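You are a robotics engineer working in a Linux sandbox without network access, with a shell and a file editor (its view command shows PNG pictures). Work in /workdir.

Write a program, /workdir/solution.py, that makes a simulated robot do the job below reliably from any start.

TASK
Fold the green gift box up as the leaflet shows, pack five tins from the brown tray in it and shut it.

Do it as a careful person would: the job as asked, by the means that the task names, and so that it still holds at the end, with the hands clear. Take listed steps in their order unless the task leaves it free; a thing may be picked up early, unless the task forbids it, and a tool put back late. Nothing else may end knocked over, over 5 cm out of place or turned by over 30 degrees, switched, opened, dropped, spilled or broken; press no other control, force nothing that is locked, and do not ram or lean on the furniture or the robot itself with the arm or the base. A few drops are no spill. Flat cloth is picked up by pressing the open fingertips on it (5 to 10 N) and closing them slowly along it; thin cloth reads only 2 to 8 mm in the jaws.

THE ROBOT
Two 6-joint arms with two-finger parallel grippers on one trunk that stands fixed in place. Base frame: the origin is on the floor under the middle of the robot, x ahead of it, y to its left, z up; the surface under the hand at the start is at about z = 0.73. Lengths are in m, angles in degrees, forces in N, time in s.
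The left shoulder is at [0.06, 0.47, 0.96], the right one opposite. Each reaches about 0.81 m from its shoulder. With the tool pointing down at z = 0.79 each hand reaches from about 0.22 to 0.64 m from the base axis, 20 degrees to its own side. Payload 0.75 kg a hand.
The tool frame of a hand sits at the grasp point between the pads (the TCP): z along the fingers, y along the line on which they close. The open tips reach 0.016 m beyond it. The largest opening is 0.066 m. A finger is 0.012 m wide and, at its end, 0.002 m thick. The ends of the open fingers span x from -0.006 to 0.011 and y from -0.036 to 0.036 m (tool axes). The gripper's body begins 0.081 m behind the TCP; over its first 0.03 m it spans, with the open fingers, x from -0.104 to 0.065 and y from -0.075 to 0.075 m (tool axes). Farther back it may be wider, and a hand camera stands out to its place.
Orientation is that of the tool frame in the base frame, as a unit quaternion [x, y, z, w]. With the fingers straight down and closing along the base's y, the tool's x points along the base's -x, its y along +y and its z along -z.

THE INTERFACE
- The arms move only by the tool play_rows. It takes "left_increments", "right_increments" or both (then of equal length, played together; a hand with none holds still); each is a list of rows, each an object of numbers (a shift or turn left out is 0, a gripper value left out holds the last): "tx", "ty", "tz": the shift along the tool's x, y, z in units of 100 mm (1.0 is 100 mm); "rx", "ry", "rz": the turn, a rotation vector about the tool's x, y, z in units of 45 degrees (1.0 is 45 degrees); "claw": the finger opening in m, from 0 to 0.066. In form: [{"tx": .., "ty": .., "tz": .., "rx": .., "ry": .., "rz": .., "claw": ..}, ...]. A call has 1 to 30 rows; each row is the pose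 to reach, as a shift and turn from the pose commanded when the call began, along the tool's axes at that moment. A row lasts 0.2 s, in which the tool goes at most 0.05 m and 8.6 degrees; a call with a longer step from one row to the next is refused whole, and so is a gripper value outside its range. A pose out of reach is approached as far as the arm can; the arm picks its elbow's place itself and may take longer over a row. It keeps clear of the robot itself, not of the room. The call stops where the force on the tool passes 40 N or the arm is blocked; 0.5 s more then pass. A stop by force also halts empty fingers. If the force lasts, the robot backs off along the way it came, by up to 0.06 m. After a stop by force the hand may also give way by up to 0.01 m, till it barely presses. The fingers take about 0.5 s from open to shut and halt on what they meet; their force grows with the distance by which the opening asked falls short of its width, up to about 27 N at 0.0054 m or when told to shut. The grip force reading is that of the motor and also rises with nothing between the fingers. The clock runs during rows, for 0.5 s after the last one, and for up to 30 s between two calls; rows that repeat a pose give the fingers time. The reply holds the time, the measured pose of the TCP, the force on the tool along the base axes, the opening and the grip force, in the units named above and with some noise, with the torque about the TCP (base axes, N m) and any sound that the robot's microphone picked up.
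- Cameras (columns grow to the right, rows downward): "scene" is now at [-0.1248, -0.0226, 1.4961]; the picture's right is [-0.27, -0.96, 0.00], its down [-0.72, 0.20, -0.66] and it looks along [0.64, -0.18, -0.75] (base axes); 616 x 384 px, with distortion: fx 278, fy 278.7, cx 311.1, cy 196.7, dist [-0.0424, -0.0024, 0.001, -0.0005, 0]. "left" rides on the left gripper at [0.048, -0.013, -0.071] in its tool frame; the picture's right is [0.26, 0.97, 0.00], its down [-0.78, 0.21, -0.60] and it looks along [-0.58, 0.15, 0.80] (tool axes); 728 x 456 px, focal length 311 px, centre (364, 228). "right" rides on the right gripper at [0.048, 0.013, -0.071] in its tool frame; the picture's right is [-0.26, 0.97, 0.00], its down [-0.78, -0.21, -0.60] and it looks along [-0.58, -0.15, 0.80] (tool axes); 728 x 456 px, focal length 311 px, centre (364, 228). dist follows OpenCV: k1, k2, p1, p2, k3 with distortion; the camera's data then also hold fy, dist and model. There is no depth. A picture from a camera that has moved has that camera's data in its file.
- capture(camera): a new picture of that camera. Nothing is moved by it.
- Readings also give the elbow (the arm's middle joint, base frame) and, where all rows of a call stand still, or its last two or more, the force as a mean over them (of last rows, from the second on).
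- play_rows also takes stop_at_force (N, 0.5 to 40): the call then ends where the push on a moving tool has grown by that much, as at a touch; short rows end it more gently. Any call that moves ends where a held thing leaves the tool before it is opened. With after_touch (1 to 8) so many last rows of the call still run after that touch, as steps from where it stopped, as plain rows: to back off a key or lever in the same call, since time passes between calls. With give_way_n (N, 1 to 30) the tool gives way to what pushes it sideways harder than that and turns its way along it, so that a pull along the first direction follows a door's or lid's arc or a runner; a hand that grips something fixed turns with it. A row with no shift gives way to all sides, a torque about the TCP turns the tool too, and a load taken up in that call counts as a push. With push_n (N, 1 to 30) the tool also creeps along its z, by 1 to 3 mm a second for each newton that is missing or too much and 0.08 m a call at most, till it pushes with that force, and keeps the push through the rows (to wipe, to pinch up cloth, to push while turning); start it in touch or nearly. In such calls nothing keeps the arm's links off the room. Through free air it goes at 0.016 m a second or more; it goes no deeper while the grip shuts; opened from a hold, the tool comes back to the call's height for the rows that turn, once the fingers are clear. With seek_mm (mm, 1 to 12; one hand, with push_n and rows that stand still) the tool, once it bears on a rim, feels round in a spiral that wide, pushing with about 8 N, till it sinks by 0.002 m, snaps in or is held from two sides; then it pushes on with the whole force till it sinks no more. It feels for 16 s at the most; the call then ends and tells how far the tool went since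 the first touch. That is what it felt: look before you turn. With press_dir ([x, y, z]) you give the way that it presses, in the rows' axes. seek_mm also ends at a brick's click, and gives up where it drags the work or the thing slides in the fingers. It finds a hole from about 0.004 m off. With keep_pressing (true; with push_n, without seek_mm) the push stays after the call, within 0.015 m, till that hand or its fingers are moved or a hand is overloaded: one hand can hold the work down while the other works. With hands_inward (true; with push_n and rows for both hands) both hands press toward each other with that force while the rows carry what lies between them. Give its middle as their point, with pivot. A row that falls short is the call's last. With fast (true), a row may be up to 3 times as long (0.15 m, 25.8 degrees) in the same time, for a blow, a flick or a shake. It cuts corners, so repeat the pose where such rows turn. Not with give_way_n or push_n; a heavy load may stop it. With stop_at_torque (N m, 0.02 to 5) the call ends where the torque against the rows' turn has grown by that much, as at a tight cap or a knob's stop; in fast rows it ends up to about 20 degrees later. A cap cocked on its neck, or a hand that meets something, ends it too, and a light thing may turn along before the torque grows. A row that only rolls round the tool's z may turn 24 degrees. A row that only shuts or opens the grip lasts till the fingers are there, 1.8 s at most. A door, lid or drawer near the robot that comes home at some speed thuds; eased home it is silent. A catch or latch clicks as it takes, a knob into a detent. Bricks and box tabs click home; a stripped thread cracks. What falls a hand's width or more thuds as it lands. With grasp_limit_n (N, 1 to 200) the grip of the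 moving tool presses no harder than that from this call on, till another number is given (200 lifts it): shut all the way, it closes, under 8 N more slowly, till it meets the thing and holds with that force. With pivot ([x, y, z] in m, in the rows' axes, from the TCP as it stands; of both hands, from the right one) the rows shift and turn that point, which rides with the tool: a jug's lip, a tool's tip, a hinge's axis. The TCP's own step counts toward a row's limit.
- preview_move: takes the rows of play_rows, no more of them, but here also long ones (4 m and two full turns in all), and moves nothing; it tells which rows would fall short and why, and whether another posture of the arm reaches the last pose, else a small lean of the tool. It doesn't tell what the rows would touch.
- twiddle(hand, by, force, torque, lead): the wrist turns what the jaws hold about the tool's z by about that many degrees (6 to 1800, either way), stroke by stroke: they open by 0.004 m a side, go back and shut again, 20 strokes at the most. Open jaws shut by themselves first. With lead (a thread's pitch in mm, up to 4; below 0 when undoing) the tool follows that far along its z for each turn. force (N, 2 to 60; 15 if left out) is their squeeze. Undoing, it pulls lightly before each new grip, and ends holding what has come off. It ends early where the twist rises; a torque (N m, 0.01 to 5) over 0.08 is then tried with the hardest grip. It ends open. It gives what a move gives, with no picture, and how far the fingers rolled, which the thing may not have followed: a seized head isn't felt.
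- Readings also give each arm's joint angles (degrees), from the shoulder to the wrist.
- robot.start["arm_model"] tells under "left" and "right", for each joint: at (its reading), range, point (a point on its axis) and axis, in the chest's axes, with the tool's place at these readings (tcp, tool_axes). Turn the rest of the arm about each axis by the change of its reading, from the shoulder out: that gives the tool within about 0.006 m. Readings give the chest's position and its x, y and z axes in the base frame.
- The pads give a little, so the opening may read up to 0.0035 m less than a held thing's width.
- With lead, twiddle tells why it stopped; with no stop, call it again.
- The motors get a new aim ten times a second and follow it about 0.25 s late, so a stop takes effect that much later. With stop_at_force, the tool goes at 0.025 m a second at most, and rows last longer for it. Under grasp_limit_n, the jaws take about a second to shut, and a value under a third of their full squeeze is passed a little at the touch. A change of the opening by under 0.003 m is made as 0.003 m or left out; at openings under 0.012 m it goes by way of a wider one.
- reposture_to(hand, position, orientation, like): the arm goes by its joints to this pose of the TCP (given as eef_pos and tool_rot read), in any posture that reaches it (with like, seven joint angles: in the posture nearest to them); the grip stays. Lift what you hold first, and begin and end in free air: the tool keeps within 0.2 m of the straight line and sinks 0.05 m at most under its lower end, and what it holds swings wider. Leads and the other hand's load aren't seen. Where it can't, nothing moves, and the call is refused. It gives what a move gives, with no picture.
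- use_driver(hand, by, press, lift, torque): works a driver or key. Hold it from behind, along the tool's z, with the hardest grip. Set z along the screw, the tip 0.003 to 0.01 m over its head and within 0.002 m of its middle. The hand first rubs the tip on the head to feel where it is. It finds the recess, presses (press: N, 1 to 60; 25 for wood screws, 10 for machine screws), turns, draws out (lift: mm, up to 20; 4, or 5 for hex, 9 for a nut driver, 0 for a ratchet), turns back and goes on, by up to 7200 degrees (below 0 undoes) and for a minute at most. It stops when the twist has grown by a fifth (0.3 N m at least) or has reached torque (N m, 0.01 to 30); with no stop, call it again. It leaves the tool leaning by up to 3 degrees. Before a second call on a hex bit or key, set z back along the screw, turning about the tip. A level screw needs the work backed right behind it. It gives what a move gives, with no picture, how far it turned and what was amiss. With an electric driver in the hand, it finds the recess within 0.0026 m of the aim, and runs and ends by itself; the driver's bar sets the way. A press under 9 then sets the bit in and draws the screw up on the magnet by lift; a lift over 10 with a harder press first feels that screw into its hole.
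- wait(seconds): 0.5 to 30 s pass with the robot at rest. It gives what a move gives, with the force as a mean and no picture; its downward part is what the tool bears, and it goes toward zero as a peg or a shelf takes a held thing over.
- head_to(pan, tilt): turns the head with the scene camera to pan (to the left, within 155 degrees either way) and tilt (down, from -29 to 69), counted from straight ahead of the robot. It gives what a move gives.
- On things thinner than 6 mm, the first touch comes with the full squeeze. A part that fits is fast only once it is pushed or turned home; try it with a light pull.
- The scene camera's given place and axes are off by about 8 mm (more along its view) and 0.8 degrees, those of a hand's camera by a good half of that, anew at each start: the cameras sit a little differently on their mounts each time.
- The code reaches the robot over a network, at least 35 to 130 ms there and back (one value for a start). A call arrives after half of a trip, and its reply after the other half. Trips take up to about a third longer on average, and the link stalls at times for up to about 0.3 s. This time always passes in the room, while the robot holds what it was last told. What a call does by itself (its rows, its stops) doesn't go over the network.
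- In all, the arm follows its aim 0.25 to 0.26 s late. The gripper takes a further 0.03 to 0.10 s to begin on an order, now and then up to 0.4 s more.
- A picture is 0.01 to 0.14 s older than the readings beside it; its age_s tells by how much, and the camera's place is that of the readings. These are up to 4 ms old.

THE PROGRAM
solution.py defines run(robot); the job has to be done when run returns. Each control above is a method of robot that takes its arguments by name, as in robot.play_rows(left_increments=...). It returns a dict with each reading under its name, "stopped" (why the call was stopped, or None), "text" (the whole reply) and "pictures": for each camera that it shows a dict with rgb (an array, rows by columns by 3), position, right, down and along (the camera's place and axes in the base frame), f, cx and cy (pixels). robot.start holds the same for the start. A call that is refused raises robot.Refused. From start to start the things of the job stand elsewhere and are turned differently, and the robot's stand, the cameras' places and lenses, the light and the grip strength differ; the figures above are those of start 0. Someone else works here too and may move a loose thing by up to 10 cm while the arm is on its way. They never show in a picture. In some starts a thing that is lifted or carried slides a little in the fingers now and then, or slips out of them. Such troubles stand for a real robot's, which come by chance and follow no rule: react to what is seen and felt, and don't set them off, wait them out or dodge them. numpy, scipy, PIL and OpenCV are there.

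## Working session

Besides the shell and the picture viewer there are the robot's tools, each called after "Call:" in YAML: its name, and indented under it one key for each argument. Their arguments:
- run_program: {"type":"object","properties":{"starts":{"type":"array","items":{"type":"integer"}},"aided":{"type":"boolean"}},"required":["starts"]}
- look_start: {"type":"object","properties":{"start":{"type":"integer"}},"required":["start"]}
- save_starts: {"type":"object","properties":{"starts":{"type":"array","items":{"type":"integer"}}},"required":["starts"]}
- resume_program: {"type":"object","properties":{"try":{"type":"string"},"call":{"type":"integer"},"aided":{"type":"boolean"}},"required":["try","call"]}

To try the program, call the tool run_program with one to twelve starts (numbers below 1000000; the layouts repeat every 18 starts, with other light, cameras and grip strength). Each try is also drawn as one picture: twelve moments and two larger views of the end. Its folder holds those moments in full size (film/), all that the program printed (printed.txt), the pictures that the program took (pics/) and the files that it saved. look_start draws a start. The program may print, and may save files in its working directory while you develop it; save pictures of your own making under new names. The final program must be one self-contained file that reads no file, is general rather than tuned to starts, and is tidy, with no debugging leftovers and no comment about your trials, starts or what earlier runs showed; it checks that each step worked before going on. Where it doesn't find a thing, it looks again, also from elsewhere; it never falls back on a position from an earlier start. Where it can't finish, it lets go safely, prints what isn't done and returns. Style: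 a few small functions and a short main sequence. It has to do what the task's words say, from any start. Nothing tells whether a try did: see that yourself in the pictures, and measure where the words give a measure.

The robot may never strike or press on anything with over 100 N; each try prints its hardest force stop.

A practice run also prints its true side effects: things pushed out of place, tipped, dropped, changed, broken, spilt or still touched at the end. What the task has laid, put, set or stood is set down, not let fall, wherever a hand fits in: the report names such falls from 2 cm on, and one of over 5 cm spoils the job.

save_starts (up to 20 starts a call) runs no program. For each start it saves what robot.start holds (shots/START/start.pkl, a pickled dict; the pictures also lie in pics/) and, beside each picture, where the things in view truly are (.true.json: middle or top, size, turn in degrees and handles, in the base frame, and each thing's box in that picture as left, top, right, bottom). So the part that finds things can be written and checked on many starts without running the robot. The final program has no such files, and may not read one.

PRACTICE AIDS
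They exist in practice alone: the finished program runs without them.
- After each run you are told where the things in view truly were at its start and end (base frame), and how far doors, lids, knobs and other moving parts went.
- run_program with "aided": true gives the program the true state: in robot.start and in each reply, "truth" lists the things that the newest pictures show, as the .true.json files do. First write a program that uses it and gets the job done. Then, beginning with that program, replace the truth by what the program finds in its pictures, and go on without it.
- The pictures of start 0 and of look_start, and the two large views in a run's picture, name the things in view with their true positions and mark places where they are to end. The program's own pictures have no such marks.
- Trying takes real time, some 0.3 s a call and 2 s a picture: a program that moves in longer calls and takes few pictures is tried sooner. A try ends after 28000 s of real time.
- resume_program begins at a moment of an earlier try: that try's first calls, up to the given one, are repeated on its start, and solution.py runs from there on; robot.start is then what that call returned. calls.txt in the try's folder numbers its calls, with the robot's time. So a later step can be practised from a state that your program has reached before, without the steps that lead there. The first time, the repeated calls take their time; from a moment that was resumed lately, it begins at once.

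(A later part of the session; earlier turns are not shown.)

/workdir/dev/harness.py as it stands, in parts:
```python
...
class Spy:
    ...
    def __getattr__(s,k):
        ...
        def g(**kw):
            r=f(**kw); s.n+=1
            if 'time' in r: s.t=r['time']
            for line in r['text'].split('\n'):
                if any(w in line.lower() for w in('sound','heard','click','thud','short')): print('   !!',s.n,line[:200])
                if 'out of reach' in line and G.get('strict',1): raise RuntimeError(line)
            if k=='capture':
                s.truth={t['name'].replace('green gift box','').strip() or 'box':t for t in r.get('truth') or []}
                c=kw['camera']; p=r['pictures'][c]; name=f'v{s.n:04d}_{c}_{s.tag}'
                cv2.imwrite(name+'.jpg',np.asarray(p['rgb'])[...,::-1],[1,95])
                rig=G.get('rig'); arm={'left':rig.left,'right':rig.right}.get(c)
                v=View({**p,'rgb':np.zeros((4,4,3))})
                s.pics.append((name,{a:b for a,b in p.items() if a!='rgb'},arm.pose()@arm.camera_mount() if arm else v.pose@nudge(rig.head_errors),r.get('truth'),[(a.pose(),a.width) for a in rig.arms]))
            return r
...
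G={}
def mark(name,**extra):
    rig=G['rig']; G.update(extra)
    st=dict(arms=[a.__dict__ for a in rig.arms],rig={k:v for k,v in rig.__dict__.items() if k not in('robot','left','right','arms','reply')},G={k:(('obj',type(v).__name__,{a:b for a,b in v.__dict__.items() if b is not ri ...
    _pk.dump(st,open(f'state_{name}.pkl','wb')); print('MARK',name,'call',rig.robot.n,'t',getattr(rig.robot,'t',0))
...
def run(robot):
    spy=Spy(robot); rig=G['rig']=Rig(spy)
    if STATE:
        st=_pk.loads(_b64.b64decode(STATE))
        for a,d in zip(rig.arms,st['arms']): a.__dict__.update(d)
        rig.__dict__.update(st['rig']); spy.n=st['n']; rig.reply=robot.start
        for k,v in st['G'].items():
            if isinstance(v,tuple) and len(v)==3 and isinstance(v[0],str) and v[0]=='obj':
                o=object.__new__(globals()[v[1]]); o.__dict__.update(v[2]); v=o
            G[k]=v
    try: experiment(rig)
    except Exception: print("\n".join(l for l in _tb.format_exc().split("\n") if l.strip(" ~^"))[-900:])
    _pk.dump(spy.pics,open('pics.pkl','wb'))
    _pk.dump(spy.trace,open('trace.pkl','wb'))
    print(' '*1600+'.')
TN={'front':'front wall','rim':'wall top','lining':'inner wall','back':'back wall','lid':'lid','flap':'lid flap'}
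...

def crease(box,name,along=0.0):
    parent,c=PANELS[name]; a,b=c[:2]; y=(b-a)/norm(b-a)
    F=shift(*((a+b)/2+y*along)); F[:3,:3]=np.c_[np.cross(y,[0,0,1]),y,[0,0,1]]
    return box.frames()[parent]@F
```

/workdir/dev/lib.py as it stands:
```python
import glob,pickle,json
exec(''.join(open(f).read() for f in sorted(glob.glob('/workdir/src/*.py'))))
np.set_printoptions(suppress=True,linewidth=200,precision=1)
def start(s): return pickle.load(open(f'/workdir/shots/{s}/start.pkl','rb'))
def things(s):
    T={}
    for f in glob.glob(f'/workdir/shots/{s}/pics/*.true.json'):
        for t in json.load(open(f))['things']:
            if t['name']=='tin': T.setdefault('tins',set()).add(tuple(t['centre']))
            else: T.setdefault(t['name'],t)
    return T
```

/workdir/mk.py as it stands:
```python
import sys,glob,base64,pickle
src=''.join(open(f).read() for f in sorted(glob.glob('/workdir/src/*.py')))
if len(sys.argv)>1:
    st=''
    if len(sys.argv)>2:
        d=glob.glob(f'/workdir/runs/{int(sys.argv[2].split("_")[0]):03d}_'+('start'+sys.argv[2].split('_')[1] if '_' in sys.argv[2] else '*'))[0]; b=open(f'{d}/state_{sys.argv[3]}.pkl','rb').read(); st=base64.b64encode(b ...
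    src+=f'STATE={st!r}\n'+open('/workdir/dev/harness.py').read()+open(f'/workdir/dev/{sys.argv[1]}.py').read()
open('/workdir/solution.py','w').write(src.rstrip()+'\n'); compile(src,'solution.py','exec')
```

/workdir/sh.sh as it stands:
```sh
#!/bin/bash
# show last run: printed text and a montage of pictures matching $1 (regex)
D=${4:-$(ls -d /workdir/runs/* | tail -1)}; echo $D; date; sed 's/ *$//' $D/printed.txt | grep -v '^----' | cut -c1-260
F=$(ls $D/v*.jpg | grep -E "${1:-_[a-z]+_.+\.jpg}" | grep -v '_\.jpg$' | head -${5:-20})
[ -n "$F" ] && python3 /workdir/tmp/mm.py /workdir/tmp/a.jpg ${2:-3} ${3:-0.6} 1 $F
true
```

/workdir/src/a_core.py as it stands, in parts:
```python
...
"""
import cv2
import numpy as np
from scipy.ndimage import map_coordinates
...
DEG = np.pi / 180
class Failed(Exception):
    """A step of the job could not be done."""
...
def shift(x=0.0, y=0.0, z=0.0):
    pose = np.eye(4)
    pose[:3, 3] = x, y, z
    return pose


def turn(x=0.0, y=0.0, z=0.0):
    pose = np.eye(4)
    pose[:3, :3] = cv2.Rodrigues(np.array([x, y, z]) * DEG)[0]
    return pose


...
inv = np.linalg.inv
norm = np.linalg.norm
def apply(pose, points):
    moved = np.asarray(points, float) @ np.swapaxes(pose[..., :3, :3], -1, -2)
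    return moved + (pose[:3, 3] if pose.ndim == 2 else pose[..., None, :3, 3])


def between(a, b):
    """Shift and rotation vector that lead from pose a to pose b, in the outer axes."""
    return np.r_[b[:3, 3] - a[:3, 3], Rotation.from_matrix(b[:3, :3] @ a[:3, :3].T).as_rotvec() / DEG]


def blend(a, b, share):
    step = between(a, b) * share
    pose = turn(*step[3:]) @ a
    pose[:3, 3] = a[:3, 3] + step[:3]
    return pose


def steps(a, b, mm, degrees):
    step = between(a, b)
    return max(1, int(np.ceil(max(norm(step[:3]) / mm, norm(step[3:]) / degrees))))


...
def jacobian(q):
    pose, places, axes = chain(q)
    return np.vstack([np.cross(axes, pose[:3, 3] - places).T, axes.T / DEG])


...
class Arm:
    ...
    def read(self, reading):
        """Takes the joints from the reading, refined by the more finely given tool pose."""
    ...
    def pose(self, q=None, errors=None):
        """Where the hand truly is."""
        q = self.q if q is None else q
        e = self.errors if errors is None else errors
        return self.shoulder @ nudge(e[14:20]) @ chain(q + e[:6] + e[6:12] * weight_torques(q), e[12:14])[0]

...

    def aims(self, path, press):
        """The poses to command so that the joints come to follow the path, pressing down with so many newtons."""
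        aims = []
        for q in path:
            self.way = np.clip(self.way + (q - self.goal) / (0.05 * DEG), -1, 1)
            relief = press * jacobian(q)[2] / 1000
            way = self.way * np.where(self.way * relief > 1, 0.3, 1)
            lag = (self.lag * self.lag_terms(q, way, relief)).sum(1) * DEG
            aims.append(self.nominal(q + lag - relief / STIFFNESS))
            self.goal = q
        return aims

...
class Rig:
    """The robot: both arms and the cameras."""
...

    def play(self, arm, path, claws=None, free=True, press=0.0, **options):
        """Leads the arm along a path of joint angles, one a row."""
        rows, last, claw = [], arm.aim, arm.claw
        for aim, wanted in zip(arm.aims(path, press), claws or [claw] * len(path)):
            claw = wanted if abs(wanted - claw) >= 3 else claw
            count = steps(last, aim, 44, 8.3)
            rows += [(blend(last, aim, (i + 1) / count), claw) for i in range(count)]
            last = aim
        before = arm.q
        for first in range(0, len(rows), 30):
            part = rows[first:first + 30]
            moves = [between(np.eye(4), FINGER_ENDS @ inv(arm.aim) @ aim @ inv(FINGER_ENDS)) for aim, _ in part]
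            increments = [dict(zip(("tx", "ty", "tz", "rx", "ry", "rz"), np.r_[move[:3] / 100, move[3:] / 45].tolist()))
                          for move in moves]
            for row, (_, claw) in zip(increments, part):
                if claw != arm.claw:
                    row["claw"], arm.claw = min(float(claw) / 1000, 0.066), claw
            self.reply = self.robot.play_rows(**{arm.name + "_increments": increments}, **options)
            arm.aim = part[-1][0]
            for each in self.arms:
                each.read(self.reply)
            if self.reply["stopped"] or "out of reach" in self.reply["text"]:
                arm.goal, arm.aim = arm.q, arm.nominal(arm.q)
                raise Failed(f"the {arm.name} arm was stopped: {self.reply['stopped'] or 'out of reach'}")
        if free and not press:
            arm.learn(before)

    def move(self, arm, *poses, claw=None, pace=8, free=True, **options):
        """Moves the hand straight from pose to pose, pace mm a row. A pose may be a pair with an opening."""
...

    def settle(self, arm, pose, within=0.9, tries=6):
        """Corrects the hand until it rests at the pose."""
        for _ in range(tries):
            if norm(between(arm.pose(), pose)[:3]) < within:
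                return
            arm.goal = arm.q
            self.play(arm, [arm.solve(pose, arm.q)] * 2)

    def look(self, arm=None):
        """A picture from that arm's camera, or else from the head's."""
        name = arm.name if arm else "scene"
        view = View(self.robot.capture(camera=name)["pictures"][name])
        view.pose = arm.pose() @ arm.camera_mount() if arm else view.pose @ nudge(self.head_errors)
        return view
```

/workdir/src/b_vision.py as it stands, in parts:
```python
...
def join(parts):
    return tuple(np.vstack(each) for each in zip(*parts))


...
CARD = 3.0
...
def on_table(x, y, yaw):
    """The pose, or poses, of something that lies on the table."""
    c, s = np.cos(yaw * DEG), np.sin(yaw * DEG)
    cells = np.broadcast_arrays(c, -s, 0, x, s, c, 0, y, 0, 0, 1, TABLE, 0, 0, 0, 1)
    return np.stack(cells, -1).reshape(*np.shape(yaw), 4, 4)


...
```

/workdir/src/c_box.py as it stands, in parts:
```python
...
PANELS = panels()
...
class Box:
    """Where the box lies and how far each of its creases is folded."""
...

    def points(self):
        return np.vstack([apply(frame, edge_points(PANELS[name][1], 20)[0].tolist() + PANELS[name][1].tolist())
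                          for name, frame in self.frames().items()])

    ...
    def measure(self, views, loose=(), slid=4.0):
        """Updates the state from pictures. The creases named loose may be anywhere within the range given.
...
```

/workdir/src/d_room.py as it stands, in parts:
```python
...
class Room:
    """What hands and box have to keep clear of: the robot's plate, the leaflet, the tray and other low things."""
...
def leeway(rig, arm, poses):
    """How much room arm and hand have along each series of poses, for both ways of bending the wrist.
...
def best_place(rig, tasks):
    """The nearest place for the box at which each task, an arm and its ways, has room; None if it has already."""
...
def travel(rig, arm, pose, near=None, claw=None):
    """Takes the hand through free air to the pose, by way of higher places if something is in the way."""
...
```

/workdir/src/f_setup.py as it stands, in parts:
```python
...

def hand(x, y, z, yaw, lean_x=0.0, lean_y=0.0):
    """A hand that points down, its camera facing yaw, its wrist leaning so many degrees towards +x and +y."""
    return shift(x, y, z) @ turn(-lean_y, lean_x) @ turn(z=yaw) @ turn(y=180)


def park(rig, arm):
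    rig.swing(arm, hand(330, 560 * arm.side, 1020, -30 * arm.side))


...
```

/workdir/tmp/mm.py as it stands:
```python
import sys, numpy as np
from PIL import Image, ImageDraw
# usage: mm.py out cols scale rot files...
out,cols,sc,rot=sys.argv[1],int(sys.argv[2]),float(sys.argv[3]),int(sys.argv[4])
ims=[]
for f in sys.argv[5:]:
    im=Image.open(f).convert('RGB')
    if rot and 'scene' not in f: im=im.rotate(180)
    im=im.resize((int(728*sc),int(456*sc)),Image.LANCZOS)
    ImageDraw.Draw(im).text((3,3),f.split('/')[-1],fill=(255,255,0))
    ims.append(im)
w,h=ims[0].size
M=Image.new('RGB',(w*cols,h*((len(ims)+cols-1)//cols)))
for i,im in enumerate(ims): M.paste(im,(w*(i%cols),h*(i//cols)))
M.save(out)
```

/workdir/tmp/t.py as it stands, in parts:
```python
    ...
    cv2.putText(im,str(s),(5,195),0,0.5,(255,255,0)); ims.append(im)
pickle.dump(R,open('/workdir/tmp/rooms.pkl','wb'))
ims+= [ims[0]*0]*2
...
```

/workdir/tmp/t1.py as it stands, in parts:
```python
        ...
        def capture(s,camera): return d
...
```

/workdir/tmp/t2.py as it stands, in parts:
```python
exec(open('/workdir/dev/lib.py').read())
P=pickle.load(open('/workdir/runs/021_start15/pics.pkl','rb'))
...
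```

View /workdir/tmp/a.jpg

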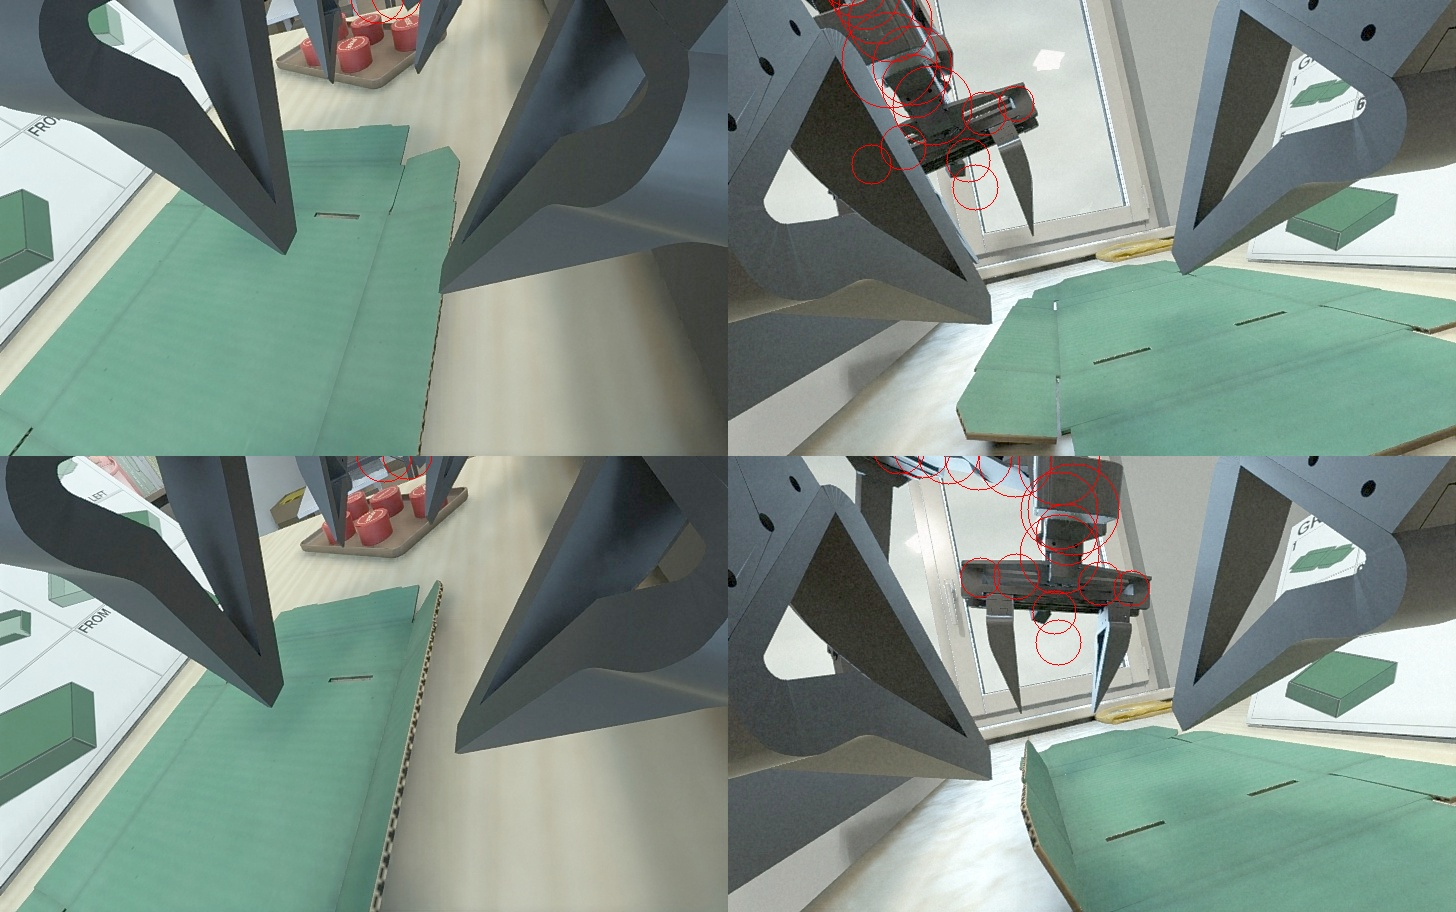

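```bash
cd /workdir && cat > src/e_steps.py <<'E'
# ---------------------------------------------------------------- handling the box

def hand(x, y, z, yaw, lean_x=0.0, lean_y=0.0):
    """A hand that points down, its camera facing yaw, its wrist leaning so many degrees towards +x and +y."""
    return shift(x, y, z) @ turn(-lean_y, lean_x) @ turn(z=yaw) @ turn(y=180)


def lead(rig, arm, *poses, **options):
    """Moves the hand through poses that are given on the box."""
    box = rig.box.pose()
    rig.move(arm, *[(box @ each[0], each[1]) if isinstance(each, tuple) else box @ each for each in poses], **options)


def survey(rig, arm, loose=(), slid=6.0):
    rig.box.measure([rig.look(arm)], loose, slid)


def approach(rig, arm, ways):
    """Brings the open hand to the start of the best of the ways and looks at the box from there."""
    way, joints = choose(rig, arm, ways)
    start = rig.box.pose() @ ways[way][0]
    if steps(arm.pose(), start, 25, 12) > 1 or abs(joints - arm.q).max() > 1:
        travel(rig, arm, start, joints, claw=66)
        survey(rig, arm)
    return way


def pressing(u, v, yaw, lean, height=0.0):
    """Both fingertips on the flat card."""
    return shift(u, v, CARD + 5 * abs(np.sin(lean * DEG)) + height) @ turn(z=yaw) @ turn(y=180 + lean)


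def hold_down(rig, arm, spot, force):
    lead(rig, arm, pressing(*spot, 10), pace=20)
    lead(rig, arm, pressing(*spot), pace=5, press=force)


def let_go(rig, arm, height=100):
    rig.move(arm, shift(z=10) @ arm.pose(), shift(z=height) @ arm.pose(), pace=20, free=False)


def slide_box(rig, place):
    """Slides the box over the table with the fingertips of a hand."""
    there = inv(rig.box.pose()) @ on_table(*place)
    stages = [blend(np.eye(4), there, share) for share in (0, 0.5, 1)]
    ways = {spot: [pressing(*spot, 110)] + [stage @ pressing(*spot) for stage in stages]
            for lean in (0, 20, -20) for v in (20, -15) for yaw in range(0, 360, 45) for spot in [(0, v, yaw, lean)]}
    arm = max(rig.arms, key=lambda arm: min(ROOMY, leeway(rig, arm, rig.box.pose() @ np.array([*ways.values()]))[0].max()))
    spot = approach(rig, arm, ways)
    hold_down(rig, arm, spot, 8)
    goal = on_table(*place) @ pressing(*spot)
    rig.move(arm, goal, pace=10, press=8)
    rig.move(arm, shift(*between(arm.pose(), goal)[:2]) @ goal, press=8)
    rig.box.put(arm.pose() @ inv(pressing(*spot)))
    let_go(rig, arm, 130)
    survey(rig, arm, slid=10)


def make_room(rig, *tasks):
    """Slides the box to where the hands have room for the tasks, if need be."""
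    for _ in range(3):
        place = best_place(rig, tasks)
        if place is None:
            return
        slide_box(rig, place)


# ---------------------------------------------------------------- raising a panel from the table

class Grip:
    """Poses of a hand whose fingers close across a panel's crease.

    The panel's slope counts from flat, the hand's roll from upright towards the inside.
    """

    def __init__(self, box, name, along, yaw, lean):
        a, b, *others = PANELS[name][1]
        line = (b - a) / norm(b - a)
        self.crease = shift(*(a + b) / 2 + line * along)
        self.crease[:3, :2] = np.c_[np.cross(line, (0, 0, 1)), line]
        self.width = -apply(inv(self.crease), others)[:, 0].min()
        self.wrist = shift(z=5 * abs(np.sin(lean * DEG))) @ turn(x=lean) @ turn(z=yaw) @ turn(y=180)
        self.box, self.name = box, name

    def lookout(self):
        return self.crease @ shift(25, 0, 115) @ self.wrist @ shift(x=25)

    def pinch(self, inset, roll, opening, height=0.0):
        """The inner fingertip on the card, so far inside the crease."""
        height += CARD / 2 + 2.1 * np.sin(max(roll, 0) * DEG)
        return self.crease @ shift(inset, 0, height) @ turn(y=roll) @ shift(-opening / 2) @ self.wrist

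    def edge(self, slope):
        creases = CREASES.get(self.name, [self.name])
        extra = (slope - self.box.slope(self.name)) / len(creases)
        frame = self.box.frame(self.name, {name: self.box.state[name] + extra for name in creases})
        return frame @ self.crease @ shift(-self.width, 0, -CARD / 2)

    def fork(self, slope, roll, depth, opening):
        """The panel's edge against the outer finger, so deep between the fingers."""
        return self.edge(slope) @ turn(y=roll - slope) @ shift(opening / 2 + depth / 10, 0, -depth) @ self.wrist

    def push(self, slope, roll, depth, opening):
        """The outer fingertip on the panel's outside, so far from its edge."""
        return self.edge(slope) @ shift(depth) @ turn(y=roll - slope) @ shift(opening / 2) @ self.wrist


CREASES = {"lining": ["front", "rim", "lining"], "lid": ["back", "lid"]}
STATIONS = {"near side": (0, 55, -55), "far side": (0, 55, -55), "near wing": (15, -15, 45), "far wing": (-15, 15, -45),
            "flap": (0, 40, -40), "lining": (0, 15, -15)}
SPAN = 60.0


def pinch_ways(box, name):
    grips = {way: Grip(box, name, *way[::-1]) for way in product((0, 10, -10), (90, -90), STATIONS[name])}
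    return {grip: [grip.lookout(), *(grip.pinch(SPAN + 3 - grip.width, roll, 66) for roll in (-2, 15, 32))]
            for grip in grips.values()}


def bend_ways(box, name):
    grips = {way: Grip(box, name, *way[::-1]) for way in product((0, 12, -12, 25, -25), (90, -90), STATIONS[name])}
    return {grip: [grip.lookout(), grip.fork(14, -8, 9, 24), grip.fork(36, -13, 18, 18), grip.fork(100, 15, 18, 2),
                   grip.fork(125, 40, 18, 2)] for grip in grips.values()}


def pinch_up(rig, arm, name):
    """Lifts a panel that lies flat: one finger presses beside its crease, the other takes its edge along."""
    grip = approach(rig, arm, pinch_ways(rig.box, name))
    inset, raised = SPAN - grip.width, grip.edge(rig.box.slope(name))[2, 3]
    above = grip.pinch(inset + 3, -2.3, 66, 6)
    lead(rig, arm, shift(z=15) @ above, above, pace=20)
    rig.settle(arm, rig.box.pose() @ above)
    lead(rig, arm, grip.pinch(inset + 3, -2.3, 66), pace=4, press=18)
    lead(rig, arm, grip.pinch(inset + 3, -2.3, SPAN), claw=0, press=18, grasp_limit_n=7)
    tell(rig, arm, 'sq', grip)
    if arm.width > grip.width:
        beyond = arm.width - grip.width
        rolls = np.arange(1, 33, 3.0)
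        spans = beyond * np.cos(rolls * DEG) + np.sqrt(grip.width**2 - (beyond * np.sin(rolls * DEG) + 1.5 + raised) ** 2)
        with suppress(Failed):
            lead(rig, arm, *[grip.pinch(inset + 4 + roll / 8, roll, span) for roll, span in zip(rolls, spans)], press=18)
    tell(rig, arm, 'rolled', grip)
    lead(rig, arm, grip.pinch(inset + 3, 28, 57, 5), (grip.pinch(inset + 3, 22, 64, 10), 66), grip.pinch(inset + 3, 15, 66, 40),
         pace=15, free=False, grasp_limit_n=200)
    return grip


def bend(rig, arm, name, top, seconds=0):
    """Takes a raised panel between the fingers and bends it on, if the grip allows as far as the slope top."""
    grip = approach(rig, arm, bend_ways(rig.box, name))
    slope = rig.box.slope(name)
    roll = max(slope - 90, -8 if slope < 25 else -13)
    depth = min(grip.edge(slope)[2, 3] - 2, 18)
    askew = (roll + 90 - slope) * DEG
    opening = depth * (np.tan(askew) - 0.1) + CARD / np.cos(askew)
    ready = grip.fork(slope, roll, depth, opening + 4)
    lead(rig, arm, ready @ shift(z=-depth - 15), ready, claw=opening + 14, pace=18)
    rig.settle(arm, rig.box.pose() @ ready, within=1.5, tries=3)
    tell(rig, arm, 'in', grip)
    lead(rig, arm, ready, shift(z=3) @ ready, claw=0, free=False)
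    tell(rig, arm, 'sq', grip)
    for rolls in ((roll + 5, 5), (17, 29, 40)):
        if arm.width > 0.8:
            askew = np.arctan2(arm.width - 2, depth + 2) / DEG
            lead(rig, arm, *[grip.fork(roll + 90 - askew, roll, depth, arm.width) for roll in rolls], free=False)
            tell(rig, arm, 'roll', grip)
    if 0.8 < arm.width < 4.5 and depth > 14 and top > 130:
        lead(rig, arm, (grip.push(135, 35, depth, 12), 12), (grip.push(min(145, top), 15, depth, 32), 32),
             grip.push(top, 0, depth, 32), press=6)
        if seconds:
            rig.robot.wait(seconds=seconds)
        tell(rig, arm, 'top', grip)
        lead(rig, arm, *[grip.push(slope, 0, depth, 32) for slope in (140, 115, 85)], free=False)
    else:
        lead(rig, arm, grip.fork(100 - askew, 10, depth, arm.width), free=False)
    rig.move(arm, arm.pose() @ shift(z=-6), arm.pose() @ shift(z=-35), claw=50, pace=15, free=False)
    return grip


def raise_panel(rig, name, least, tops):
    """Folds a panel until it stays at the least slope; tops are the slopes to overbend it to, one after another."""
    arm, tops = rig.left, list(tops)
    for _ in range(10):
        slope = rig.box.slope(name)
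        if slope >= least or not tops:
            return
        make_room(rig, (arm, bend_ways(rig.box, name)), *[(arm, pinch_ways(rig.box, name))] * (slope < 9))
        if slope < 9:
            grip, reach = pinch_up(rig, arm, name), (0, 34)
        else:
            grip, reach = bend(rig, arm, name, *tops[0]), (slope - 4, 60 if slope < 20 else 116)
        lead(rig, arm, grip.lookout(), claw=66, pace=25)
        survey(rig, arm, {name: reach})
        if rig.box.slope(name) > 70:
            tops.pop(0)
    raise Failed(f"the {name} does not come up")


E
python3 - <<'E'
s=open('/workdir/src/f_setup.py').read()
a=s.index("def hand("); b=s.index("def park(")
s=s[:a]+s[b:]
open('/workdir/src/f_setup.py','w').write(s)
s=open('/workdir/src/a_core.py').read()
s=s.replace('"""\nimport cv2','"""\nfrom contextlib import suppress\nfrom itertools import product\n\nimport cv2')
open('/workdir/src/a_core.py','w').write(s)
s=open('/workdir/src/c_box.py').read()
s=s.replace('''    def points(self):''','''    def put(self, pose):
        self.state.update(x=pose[0, 3], y=pose[1, 3], yaw=np.arctan2(pose[1, 0], pose[0, 0]) / DEG)

    def slope(self, name):
        return sum(self.state[each] for each in CREASES.get(name, [name]))

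    def frame(self, name, changes=()):
        """What takes the panel's points from the flat blank to where they are on the box."""
        parent, (a, b, *_) = PANELS[name]
        if parent is None:
            return np.eye(4)
        angle = dict(changes).get(name, self.state[name])
        return self.frame(parent, changes) @ shift(*a) @ turn(*(b - a) / norm(b - a) * angle) @ shift(*-a)

    def points(self):''')
open('/workdir/src/c_box.py','w').write(s)
s=open('/workdir/dev/harness.py').read()
s=s[:s.index("def crease(")]
s=s.replace("[(a.pose(),a.width) for a in rig.arms]))","[(a.pose(),a.width) for a in rig.arms],dict(rig.box.state) if hasattr(rig,'box') else None,G.pop('ask',None)))")
s=s.replace("rig={k:v for k,v in rig.__dict__.items()","rig={k:_enc(v) for k,v in rig.__dict__.items()").replace("rig.__dict__.update(st['rig'])","rig.__dict__.update({k:_dec(v) for k,v in st['rig'].items()})")
s+='''
def _enc(v): return ('obj',type(v).__name__,v.__dict__) if type(v).__name__ in('Box','Room') else v
def _dec(v):
    if isinstance(v,tuple) and len(v)==3 and isinstance(v[0],str) and v[0]=='obj':
        o=object.__new__(globals()[v[1]]); o.__dict__.update(v[2]); return o
    return v
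def tell(rig,arm,tag,grip=None):
    P=inv(rig.box.pose()@(grip.crease@shift(z=-1.5) if grip else np.eye(4)))@arm.pose(); tips=apply(P,[(0,arm.width/2,0),(0,-arm.width/2,0)])
    tips=tips[np.argsort(tips[:,0])][:,::2] if grip else tips
    ang=''
    if tag in G.get('snaps',()):
        rig.robot.tag=tag; rig.robot.capture(camera=arm.name); rig.robot.tag=''; T=rig.robot.truth
        ang=' '.join(f"{k}={T[TN[k]]['now']:.0f}" for k in TN if TN[k] in T and abs(T[TN[k]]['now']-rig.box.state[k])>3)
    print(f"  {rig.robot.n} {rig.robot.t:.0f}s {tag:7}",np.round(tips,1).tolist(),'w',round(arm.width,1),'g',rig.reply[arm.name+'_finger_force'],'F',np.round(rig.reply[arm.name+'_contact_force']).astype(int),'J5',round(arm.q[4]/DEG),ang)
_survey=survey
def survey(rig,arm,loose=(),slid=6.0):
    G['ask']=(loose,slid); rig.robot.tag='s'; r=_survey(rig,arm,loose,slid); rig.robot.tag=''; T=rig.robot.truth; box=rig.box
    b=T.get('box'); print(f' {rig.robot.n} see',box.place(),'true',b and (np.round(np.multiply(b['centre'][:2],1000)),b['yaw']),' '.join(f"{k}={box.state[k]:.0f}/{T.get(TN[k],{}).get('now',np.nan):.0f}" for k in TN if k in loose or abs(box.state[k]-T.get(TN[k],{}).get('now',box.state[k]))>3))
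    if G.get('cheat'):
        ch={k:T[TN[k]]['now'] for k in TN if TN[k] in T and abs(T[TN[k]]['now']-box.state[k])>4}
        if ch: box.state.update(ch); box.measure([rig.look(arm)],(),6); print('      CHEAT',box.place())
    return r
_choose=choose
def choose(rig,arm,ways):
    way,q=_choose(rig,arm,ways); print(' choose',arm.name,list(ways).index(way),way if isinstance(way,tuple) else '','room',leeway(rig,arm,rig.box.pose()@np.array(ways[way]))[0].max().round(),(q/DEG).round()[3:]); return way,q
_slide=slide_box
def slide_box(rig,place):
    print('SLIDE',rig.box.place(),'->',place); return _slide(rig,place)
'''
open('/workdir/dev/harness.py','w').write(s)
E
cat > dev/plan.py <<'E'
exec(open('/workdir/dev/lib.py').read())
import time,sys
class Fake: pass
def rigs(which=range(18)):
    R=pickle.load(open('/workdir/tmp/rooms.pkl','rb'))
    for s in which:
        f=Fake(); f.start=start(s); rig=Rig(f); rig.room=object.__new__(Room); rig.room.__dict__.update(R[s][0]); rig.box=Box([0,0,0]); rig.box.state.update(R[s][1])
        if s==8: rig.room.leaflet=on_table(565,130,8)@turn(y=27)
        if s==11: rig.room.leaflet=on_table(635,240,0)@turn(y=27)
        yield s,rig
def room_now(rig,tasks): return min(leeway(rig,a,rig.box.pose()@np.array(list(w.values())))[0].max() for a,w in tasks)
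def stage(rig,tag,tasks):
    r0=room_now(rig,tasks); p=best_place(rig,tasks)
    if p is not None: rig.box.put(on_table(*p))
    print(f'| {tag} {r0:.0f}'+(f'>{room_now(rig,tasks):.0f} {p.round().astype(int)}' if p is not None else ''),end=' ')
E
cat > tmp/t3.py <<'E'
exec(open('/workdir/dev/plan.py').read())
for s,rig in rigs():
    t=time.time(); print(s,rig.box.place().astype(int),end=' ')
    for n in ('far side','near side','lining','far wing','near wing','flap'):
        stage(rig,n[0]+n.split()[-1][0],[(rig.left,bend_ways(rig.box,n)),(rig.left,pinch_ways(rig.box,n))]); rig.box.state[n]=90
        if n=='near side': rig.box.state.update({k:80 for k in PANELS if 'ear' in k.split()})
        if n=='lining': rig.box.state.update(front=90,rim=90)
    print(round(time.time()-t))
E
python3 tmp/t3.py
```

```text
0 [358 210 -11] | fs 6 | ns 5>15 [320 224  36] | ll -1>15 [315 272   3] | fw 6 | nw -20>16 [325 280 -15] | ff 24 5
1 [382 290 -17] | fs 8 | ns 15 | ll 20 | fw 9 | nw 12 | ff 17 0
2 [305 266  18] | fs 23 | ns -17>15 [325 272  30] | ll 8 | fw 5>15 [370 208  45] | nw -22>16 [440 208  33] | ff 17 6
3 [410  59  -3] | fs -8>15 [355  56  24] | ns 2>16 [355 112  42] | ll -87>15 [310 232 -12] | fw 8 | nw 9 | ff 26 5
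4 [402 280  21] | fs 9 | ns 18 | ll 3>15 [375 304   0] | fw 8 | nw 10 | ff 26 1
5 [356 345  27] | fs 21 | ns 16 | ll 11 | fw 2>15 [335 368  -3] | nw -13>16 [335 368  -9] | ff 20 4
6 [412  57  32] | fs 12 | ns 14 | ll -158>15 [410 160 -36] | fw -26>15 [390 144  12] | nw -5>15 [400 136   6] | ff 23 6
7 [421 257 -15] | fs -1>15 [390 248  18] | ns 14 | ll 3>15 [370 272  -9] | fw 9 | nw 15 | ff 23 3
8 [388 129  12] | fs 10 | ns 7 | ll -39>15 [330 216 -21] | fw 9 | nw 15 | ff 22 2
9 [327 263   4] | fs 17 | ns -17>13 [385 296 -12] | ll 18 | fw 6 | nw 13 | ff 19 1
10 [364 171   5] | fs 10 | ns -6>15 [375 192  24] | ll -14>15 [365 240 -18] | fw 9 | nw 12 | ff 17 4
11 [406 291   0] | fs 10 | ns 13 | ll 13 | fw 6 | nw 13 | ff 24 0
12 [374 223  -5] | fs 9 | ns 7 | ll 9 | fw 4>15 [410 200  21] | nw -0>15 [430 184  21] | ff 22 4
13 [448 116 -19] | fs -47>15 [415 104  33] | ns 15 | ll -121>15 [390 176 -30] | fw -7>15 [390 144  12] | nw -5>15 [400 136   6] | ff 23 11
14 [340 113  22] | fs 16 | ns -1>15 [330 128  39] | ll -60>15 [345 184 -30] | fw 4>15 [355 144  12] | nw -20>15 [385 120   0] | ff 22 8
15 [392 157  -4] | fs -3>15 [355 168  15] | ns 0>15 [370 184  27] | ll -18>15 [310 248  -6] | fw 8 | nw -20>15 [315 176 -24] | ff 23 7
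16 [363 128   2] | fs -5>16 [315 152   6] | ns -17>19 [310 304  36] | ll 9 | fw -1>15 [355 192  42] | nw -22>15 [385 120   0] | ff 22 6
17 [473 271  22] | fs 6>15 [440 272  36] | ns 16 | ll -14>15 [440 304  -9] | fw 1>15 [465 280  33] | nw 13 | ff 23 6
```

```bash
cd /workdir && cat > dev/x8.py <<'E'
def experiment(rig):
    L,R=rig.arms; rig.box=Box(G['place'])
    rig.move(R,shift(z=60)@R.pose(),pace=25)
    for a in rig.arms: park(rig,a)
    rig.room=Room(rig.look(),rig.box); print(rig.room.leaflet[:2,3],rig.room.leaflet_seen,rig.room.tray[:2,3],rig.room.tray_seen)
    mark('room',cheat=1,snaps=('rolled','top'))
    for n in ('far side','near side'):
        raise_panel(rig,n,84,[(160,0),(170,0),(170,20)]); mark(n.split()[0])
E
python3 mk.py x8 5 cal
```

```text
resume 005_start15 61
```

Call:
resume_program:
  try: "005_start15"
  call: 61
  aided: true

```text
start 15: the program ran to its end; ended at 127 s after 20 calls; force stops 0; side effects: none; picture: runs/022_start15/film.png
truly, at the start (base frame, m): green gift box middle [0.392, 0.157, 0.731], turned -4.0 degrees; tin middle [0.371, -0.242, 0.749], turned 58.0 degrees; green gift box inside top [0.392, 0.159, 0.733], turned -4.0 degrees; tin middle [0.374, -0.171, 0.749], turned 83.0 degrees; tin middle [0.435, -0.209, 0.749], turned 33.0 degrees; tin middle [0.311, -0.203, 0.749], turned 108.0 degrees; tin middle [0.432, -0.281, 0.749], turned 8.0 degrees; brown tray middle [0.388, -0.216, 0.737], turned 58.0 degrees; green gift box front wall middle [0.383, 0.041, 0.731], turned to -0.0 degrees (shut 90.0, open 0.0); green gift box wall top middle [0.381, 0.012, 0.731], turned to -0.0 degrees (shut 90.0, open 0.0); green gift box left front ear middle [0.272, 0.048, 0.731], turned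 to -0.0 degrees (shut 90.0, open 0.0); green gift box inner wall middle [0.379, -0.015, 0.731], turned to 0.0 degrees (shut 90.0, open 0.0); green gift box left side middle [0.28, 0.165, 0.731], turned to 0.0 degrees (shut 90.0, open 0.0); green gift box right front ear middle [0.495, 0.032, 0.731], turned to -0.0 degrees (shut 90.0, open 0.0); green gift box right side middle [0.503, 0.149, 0.731], turned to 0.0 degrees (shut 90.0, open 0.0); green gift box back wall middle [0.4, 0.274, 0.731], turned to -0.0 degrees (shut 90.0, open 0.0)
truly, at the end (base frame, m): green gift box middle [0.393, 0.158, 0.732], turned -3.0 degrees; tin middle [0.371, -0.242, 0.749], turned 58.0 degrees; green gift box inside top [0.393, 0.159, 0.733], turned -3.0 degrees; tin middle [0.374, -0.171, 0.749], turned 83.0 degrees; tin middle [0.435, -0.209, 0.749], turned 33.0 degrees; tin middle [0.311, -0.203, 0.749], turned 108.0 degrees; tin middle [0.432, -0.281, 0.749], turned 8.0 degrees; green gift box right back ear middle [0.512, 0.267, 0.732], turned to 0.0 degrees (shut 90.0, open 0.0); green gift box back wall middle [0.4, 0.274, 0.732], turned to 0.0 degrees (shut 90.0, open 0.0); green gift box right side middle [0.505, 0.151, 0.732], turned to 0.3 degrees (shut 90.0, open 0.0); green gift box right lid wing middle [0.509, 0.383, 0.732], turned to 0.0 degrees (shut 90.0, open 0.0); green gift box lid middle [0.407, 0.386, 0.732], turned to -0.0 degrees (shut 90.0, open 0.0); green gift box left back ear middle [0.289, 0.28, 0.732], turned to 0.0 degrees (shut 90.0, open 0.0); green gift box left side middle [0.282, 0.164, 0.732], turned to 0.0 degrees (shut 90.0, open 0.0); green gift box right front ear middle [0.498, 0.034, 0.732], turned to 0.0 degrees (shut 90.0, open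 0.0); green gift box front wall middle [0.386, 0.041, 0.732], turned to 0.0 degrees (shut 90.0, open 0.0)
truly, parts that move: green gift box front wall turns from 90 (shut) to 0 (open) degrees: -0 at the start, -0 to -0 on the way, 0 at the end; green gift box wall top turns from 90 (shut) to 0 (open) degrees: -0 at the start, -0 to -0 on the way, 0 at the end; green gift box left front ear turns from 90 (shut) to 0 (open) degrees: -0 at the start, -0 to -0 on the way, -0 at the end; green gift box inner wall turns from 90 (shut) to 0 (open) degrees: 0 at the start, 0 to 0 on the way, 0 at the end; green gift box left side turns from 90 (shut) to 0 (open) degrees: 0 at the start, 0 to 0 on the way, 0 at the end; green gift box right front ear turns from 90 (shut) to 0 (open) degrees: -0 at the start, -0 to -0 on the way, 0 at the end; green gift box right side turns from 90 (shut) to 0 (open) degrees: 0 at the start, 0 to 0.4 on the way, 0.3 at the end; green gift box back wall turns from 90 (shut) to 0 (open) degrees: -0 at the start, -0 to -0 on the way, 0 at the end
[571.8  42.9] 0.8109553 [ 386.2 -217.2] 0.9573909
MARK room call 65 t 105.3
 choose left 2  room 7.0 [-0. 63. 62.]
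 67 see [388.  154.6  -3.3] true (array([392., 157.]), -4.0) 
  76 120s sq      [[-49.2, 0.7], [14.5, 3.2]] w 63.8 g 4.0 F [10 -5 16] J5 61 
  78 124s rolled  [[-9.7, 17.0], [12.6, 4.2]] w 25.7 g 0.0 F [-2  0  8] J5 22 
 81 see [390.  155.8  -2.8] true (array([393., 158.]), -3.0) far side=0/0
Traceback (most recent call last):
  File "solution.py", line 1023, in run
    try: experiment(rig)
  File "solution.py", line 1075, in experiment
    raise_panel(rig,n,84,[(160,0),(170,0),(170,20)]); mark(n.split()[0])
  File "solution.py", line 932, in raise_panel
    make_room(rig, (arm, bend_ways(rig.box, name)), *[(arm, pinch_ways(rig.box, name))] * (slope < 9))
TypeError: can't multiply sequence by non-int of type 'numpy.bool'
                                                                                                                                                                                                                                                                                                                                                                                                                                                                                                                                                                                                                                                                                                                                                                                                                                                                                                                                                                                                                                                                                                                                                                                                                                                                                                                                                                                                                                                                                                                                                                                                                                                                .
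```

```bash
cd /workdir && ./sh.sh . 4 0.5 "" 16
```

```text
/workdir/runs/022_start15
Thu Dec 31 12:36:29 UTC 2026
[571.8  42.9] 0.8109553 [ 386.2 -217.2] 0.9573909
MARK room call 65 t 105.3
 choose left 2  room 7.0 [-0. 63. 62.]
 67 see [388.  154.6  -3.3] true (array([392., 157.]), -4.0)
  76 120s sq      [[-49.2, 0.7], [14.5, 3.2]] w 63.8 g 4.0 F [10 -5 16] J5 61
  78 124s rolled  [[-9.7, 17.0], [12.6, 4.2]] w 25.7 g 0.0 F [-2  0  8] J5 22
 81 see [390.  155.8  -2.8] true (array([393., 158.]), -3.0) far side=0/0
Traceback (most recent call last):
  File "solution.py", line 1023, in run
    try: experiment(rig)
  File "solution.py", line 1075, in experiment
    raise_panel(rig,n,84,[(160,0),(170,0),(170,20)]); mark(n.split()[0])
  File "solution.py", line 932, in raise_panel
    make_room(rig, (arm, bend_ways(rig.box, name)), *[(arm, pinch_ways(rig.box, name))] * (slope < 9))
TypeError: can't multiply sequence by non-int of type 'numpy.bool'
                                                                                                                                                                                                                                                                    
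```

```bash
cd /workdir && python3 - <<'E'
s=open('/workdir/src/a_core.py').read()
s=s.replace('''    def aims(self, path, press):
        """The poses to command so that the joints come to follow the path, pressing down with so many newtons."""''','''    def aims(self, path, force):
        """The poses to command so that the joints come to follow the path while the hand exerts the force."""''')
s=s.replace("relief = press * jacobian(q)[2] / 1000","relief = -force @ jacobian(q)[:3] / 1000")
s=s.replace('''free=True, press=0.0, **options):
        """Leads the arm along a path of joint angles, one a row."""''','''free=True, press=0.0, push=(0, 0), **options):
        """Leads the arm along a path of joint angles, one a row, pressing down and pushing sideways (newtons)."""''')
s=s.replace("zip(arm.aims(path, press),","zip(arm.aims(path, np.array([*push[:2], -press])),")
s=s.replace("within=0.9, tries=6","within=1.3, tries=3")
open('/workdir/src/a_core.py','w').write(s)
s=open('/workdir/src/e_steps.py').read()
s=s.replace("* (slope < 9))","* int(slope < 9))")
s=s.replace("""    lead(rig, arm, grip.pinch(inset + 3, -2.3, SPAN), claw=0, press=18, grasp_limit_n=7)
""","""    forces = {"press": 18, "push": 4 * (rig.box.pose() @ grip.crease)[:2, 0]}
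    lead(rig, arm, *[grip.pinch(inset + 4, -2.3, SPAN)] * 2, claw=0, grasp_limit_n=9, **forces)
""")
s=s.replace("inset + 4 + roll / 8, roll, span) for roll, span in zip(rolls, spans)], press=18)","inset + 6 + roll / 3, roll, span) for roll, span in zip(rolls, spans)], **forces)")
s=s.replace("""    rig.move(arm, goal, pace=10, press=8)
    rig.move(arm, shift(*between(arm.pose(), goal)[:2]) @ goal, press=8)
""","""    way = between(arm.pose(), goal)[:2]
    rig.move(arm, goal, pace=10, press=8, push=4 * way / (norm(way) + 5))
""")
open('/workdir/src/e_steps.py','w').write(s)
E
cat > dev/x9.py <<'E'
def experiment(rig):
    for n in ('far side','near side'):
        raise_panel(rig,n,84,[(160,0),(170,0),(170,20)]); mark(n.split()[0])
E
python3 mk.py x9 22 room
```

```text
resume 022_start15 65
```

Call:
resume_program:
  try: "022_start15"
  call: 65
  aided: true

```text
start 15: the program ran to its end; ended at 134 s after 22 calls; force stops 1, the hardest at 40 N; side effects: none; picture: runs/023_start15/film.png
truly, at the start (base frame, m): green gift box middle [0.392, 0.157, 0.731], turned -4.0 degrees; tin middle [0.371, -0.242, 0.749], turned 58.0 degrees; green gift box inside top [0.392, 0.159, 0.733], turned -4.0 degrees; tin middle [0.374, -0.171, 0.749], turned 83.0 degrees; tin middle [0.435, -0.209, 0.749], turned 33.0 degrees; tin middle [0.311, -0.203, 0.749], turned 108.0 degrees; tin middle [0.432, -0.281, 0.749], turned 8.0 degrees; brown tray middle [0.388, -0.216, 0.737], turned 58.0 degrees; green gift box front wall middle [0.383, 0.041, 0.731], turned to -0.0 degrees (shut 90.0, open 0.0); green gift box wall top middle [0.381, 0.012, 0.731], turned to -0.0 degrees (shut 90.0, open 0.0); green gift box left front ear middle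 [0.272, 0.048, 0.731], turned to -0.0 degrees (shut 90.0, open 0.0); green gift box inner wall middle [0.379, -0.015, 0.731], turned to 0.0 degrees (shut 90.0, open 0.0); green gift box left side middle [0.28, 0.165, 0.731], turned to 0.0 degrees (shut 90.0, open 0.0); green gift box right front ear middle [0.495, 0.032, 0.731], turned to -0.0 degrees (shut 90.0, open 0.0); green gift box right side middle [0.503, 0.149, 0.731], turned to 0.0 degrees (shut 90.0, open 0.0); green gift box back wall middle [0.4, 0.274, 0.731], turned to -0.0 degrees (shut 90.0, open 0.0)
truly, at the end (base frame, m): green gift box middle [0.354, 0.158, 0.732], turned -2.0 degrees; tin middle [0.371, -0.242, 0.749], turned 58.0 degrees; green gift box inside top [0.354, 0.159, 0.733], turned -2.0 degrees; tin middle [0.374, -0.171, 0.749], turned 83.0 degrees; tin middle [0.435, -0.209, 0.749], turned 33.0 degrees; tin middle [0.311, -0.203, 0.749], turned 108.0 degrees; tin middle [0.432, -0.281, 0.749], turned 8.0 degrees; green gift box right side middle [0.464, 0.154, 0.741], turned to 21.1 degrees (shut 90.0, open 0.0); green gift box right back ear middle [0.468, 0.27, 0.74], turned to 0.0 degrees (shut 90.0, open 0.0); green gift box back wall middle [0.358, 0.274, 0.732], turned to 0.1 degrees (shut 90.0, open 0.0); green gift box right front ear middle [0.46, 0.036, 0.741], turned to 0.0 degrees (shut 90.0, open 0.0); green gift box right lid wing middle [0.464, 0.385, 0.732], turned to 0.0 degrees (shut 90.0, open 0.0); green gift box front wall middle [0.35, 0.041, 0.732], turned to 0.1 degrees (shut 90.0, open 0.0); green gift box lid middle [0.363, 0.386, 0.732], turned to -0.2 degrees (shut 90.0, open 0.0); green gift box left side middle [0.243, 0.162, 0.732], turned to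 0.0 degrees (shut 90.0, open 0.0); green gift box wall top middle [0.349, 0.013, 0.732], turned to -0.0 degrees (shut 90.0, open 0.0)
truly, parts that move: green gift box front wall turns from 90 (shut) to 0 (open) degrees: -0 at the start, -0 to 0.1 on the way, 0.1 at the end; green gift box wall top turns from 90 (shut) to 0 (open) degrees: -0 at the start, -0 to -0 on the way, -0 at the end; green gift box left front ear turns from 90 (shut) to 0 (open) degrees: -0 at the start, -0 to -0 on the way, -0 at the end; green gift box inner wall turns from 90 (shut) to 0 (open) degrees: 0 at the start, 0 to 0 on the way, 0 at the end; green gift box left side turns from 90 (shut) to 0 (open) degrees: 0 at the start, 0 to 0 on the way, 0 at the end; green gift box right front ear turns from 90 (shut) to 0 (open) degrees: -0 at the start, -0 to -0 on the way, 0 at the end; green gift box right side turns from 90 (shut) to 0 (open) degrees: 0 at the start, 0 to 49 on the way, 21.1 at the end; green gift box back wall turns from 90 (shut) to 0 (open) degrees: -0 at the start, -0 to 0.1 on the way, 0.1 at the end
 File "solution.py", line 889, in pinch_up
    lead(rig, arm, grip.pinch(inset + 3, 28, 57, 5), (grip.pinch(inset + 3, 22, 64, 10), 66), grip.pinch(inset + 3, 15, 66, 40),
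         pace=15, free=False, grasp_limit_n=200)
  File "solution.py", line 756, in lead
    rig.move(arm, *[(box @ each[0], each[1]) if isinstance(each, tuple) else box @ each for each in poses], **options)
  File "solution.py", line 258, in move
    self.play(arm, path, claws, free, **options)
  File "solution.py", line 1010, in _traced
    try: _play(self,arm,path,claws,free,**o)
  File "solution.py", line 240, in play
    raise Failed(f"the {arm.name} arm was stopped: {self.reply['stopped'] or 'out of reach'}")
<run_path>.Failed: the left arm was stopped: stopped in row 2 (left hand): the force on the tool passed its limit at 40 N (the readings are from after the stop); the commanded pose is now the measured one
                                                                                                                                                                                                                                                                                                                                                                                                                                                                                                                                                                                                                                                                                                                                                                                                                                                                                                                                                                                                                                                                                                                                                                                                                                                                                                                                                                                                                                                                                                                                                                                                                                                                .
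```

```bash
cd /workdir && ./sh.sh . 4 0.5 "" 16
```

```text
/workdir/runs/023_start15
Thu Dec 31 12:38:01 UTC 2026
 choose left 2  room 7.0 [-0. 63. 62.]
 67 see [388.  155.4  -3.3] true (array([392., 157.]), -4.0)
  73 116s sq      [[-47.5, 0.2], [16.0, 2.9]] w 63.5 g 8.8 F [16 -4 16] J5 61
  75 119s rolled  [[-7.3, 22.7], [25.7, 3.6]] w 38.2 g 0.1 F [ 3  0 14] J5 21 far side=8
 78 see [378.7 154.7  -2.4] true (array([382., 157.]), -3.0) far side=8/8
 choose left 2  room 7.0 [-0. 62. 60.]
  84 130s sq      [[-45.4, 0.3], [16.9, 3.1]] w 62.4 g 5.8 F [16 -4 14] J5 59
  86 133s rolled  [[-19.7, 32.4], [28.8, 3.6]] w 56.4 g 8.3 F [ 7 -1 18] J5 22 far side=49
)
  File "solution.py", line 889, in pinch_up
    lead(rig, arm, grip.pinch(inset + 3, 28, 57, 5), (grip.pinch(inset + 3, 22, 64, 10), 66), grip.pinch(inset + 3, 15, 66, 40),
         pace=15, free=False, grasp_limit_n=200)
  File "solution.py", line 756, in lead
    rig.move(arm, *[(box @ each[0], each[1]) if isinstance(each, tuple) else box @ each for each in poses], **options)
  File "solution.py", line 258, in move
    self.play(arm, path, claws, free, **options)
  File "solution.py", line 1010, in _traced
    try: _play(self,arm,path,claws,free,**o)
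  File "solution.py", line 240, in play
    raise Failed(f"the {arm.name} arm was stopped: {self.reply['stopped'] or 'out of reach'}")
<run_path>.Failed: the left arm was stopped: stopped in row 2 (left hand): the force on the tool passed its limit at 40 N (the readings are from after the stop); the commanded pose is now the measured one
                                                                                                                                                                                                                                                                    
```

```bash
cd /workdir && python3 - <<'E'
s=open('/workdir/src/e_steps.py').read()
a=s.index("    lead(rig, arm, grip.pinch(inset + 3, 28, 57, 5)"); b=s.index("    return grip\n",a)
s=s[:a]+"""    pose = arm.pose()
    rig.move(arm, shift(z=5) @ pose, (shift(z=12) @ pose, 66), shift(z=35) @ pose, pace=15, free=False)
    rig.box.put(shift(*(pose @ inv(grip.pinch(inset, 31, SPAN)) - rig.box.pose())[:2, 3] * 0.0) @ rig.box.pose())
"""+s[b:]
s=s.replace("""    rig.box.put(shift(*(pose @ inv(grip.pinch(inset, 31, SPAN)) - rig.box.pose())[:2, 3] * 0.0) @ rig.box.pose())
""","""    rig.box.put(rig.box.pose() @ shift(*10 * grip.crease[:2, 0]))
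""")
s=s.replace("grasp_limit_n=9","grasp_limit_n=13").replace("lead(rig, arm, grip.lookout(), claw=66, pace=25)","lead(rig, arm, grip.lookout(), claw=66, pace=25, grasp_limit_n=200)")
open('/workdir/src/e_steps.py','w').write(s)
s=open('/workdir/dev/harness.py').read()
s=s.replace("""print("\\n".join(l for l in _tb.format_exc().split("\\n") if l.strip(" ~^"))[-900:])""","""print('EXC',' > '.join(f'{f.name}:{f.lineno}' for f in _tb.extract_tb(__import__('sys').exc_info()[2])),_tb.format_exc().strip().split('\\n')[-1])""")
s=s.replace("print(' '*1600+'.')","print(' '*2500+'.')")
open('/workdir/dev/harness.py','w').write(s)
E
python3 mk.py x9 22 room
```

```text
resume 022_start15 65
```

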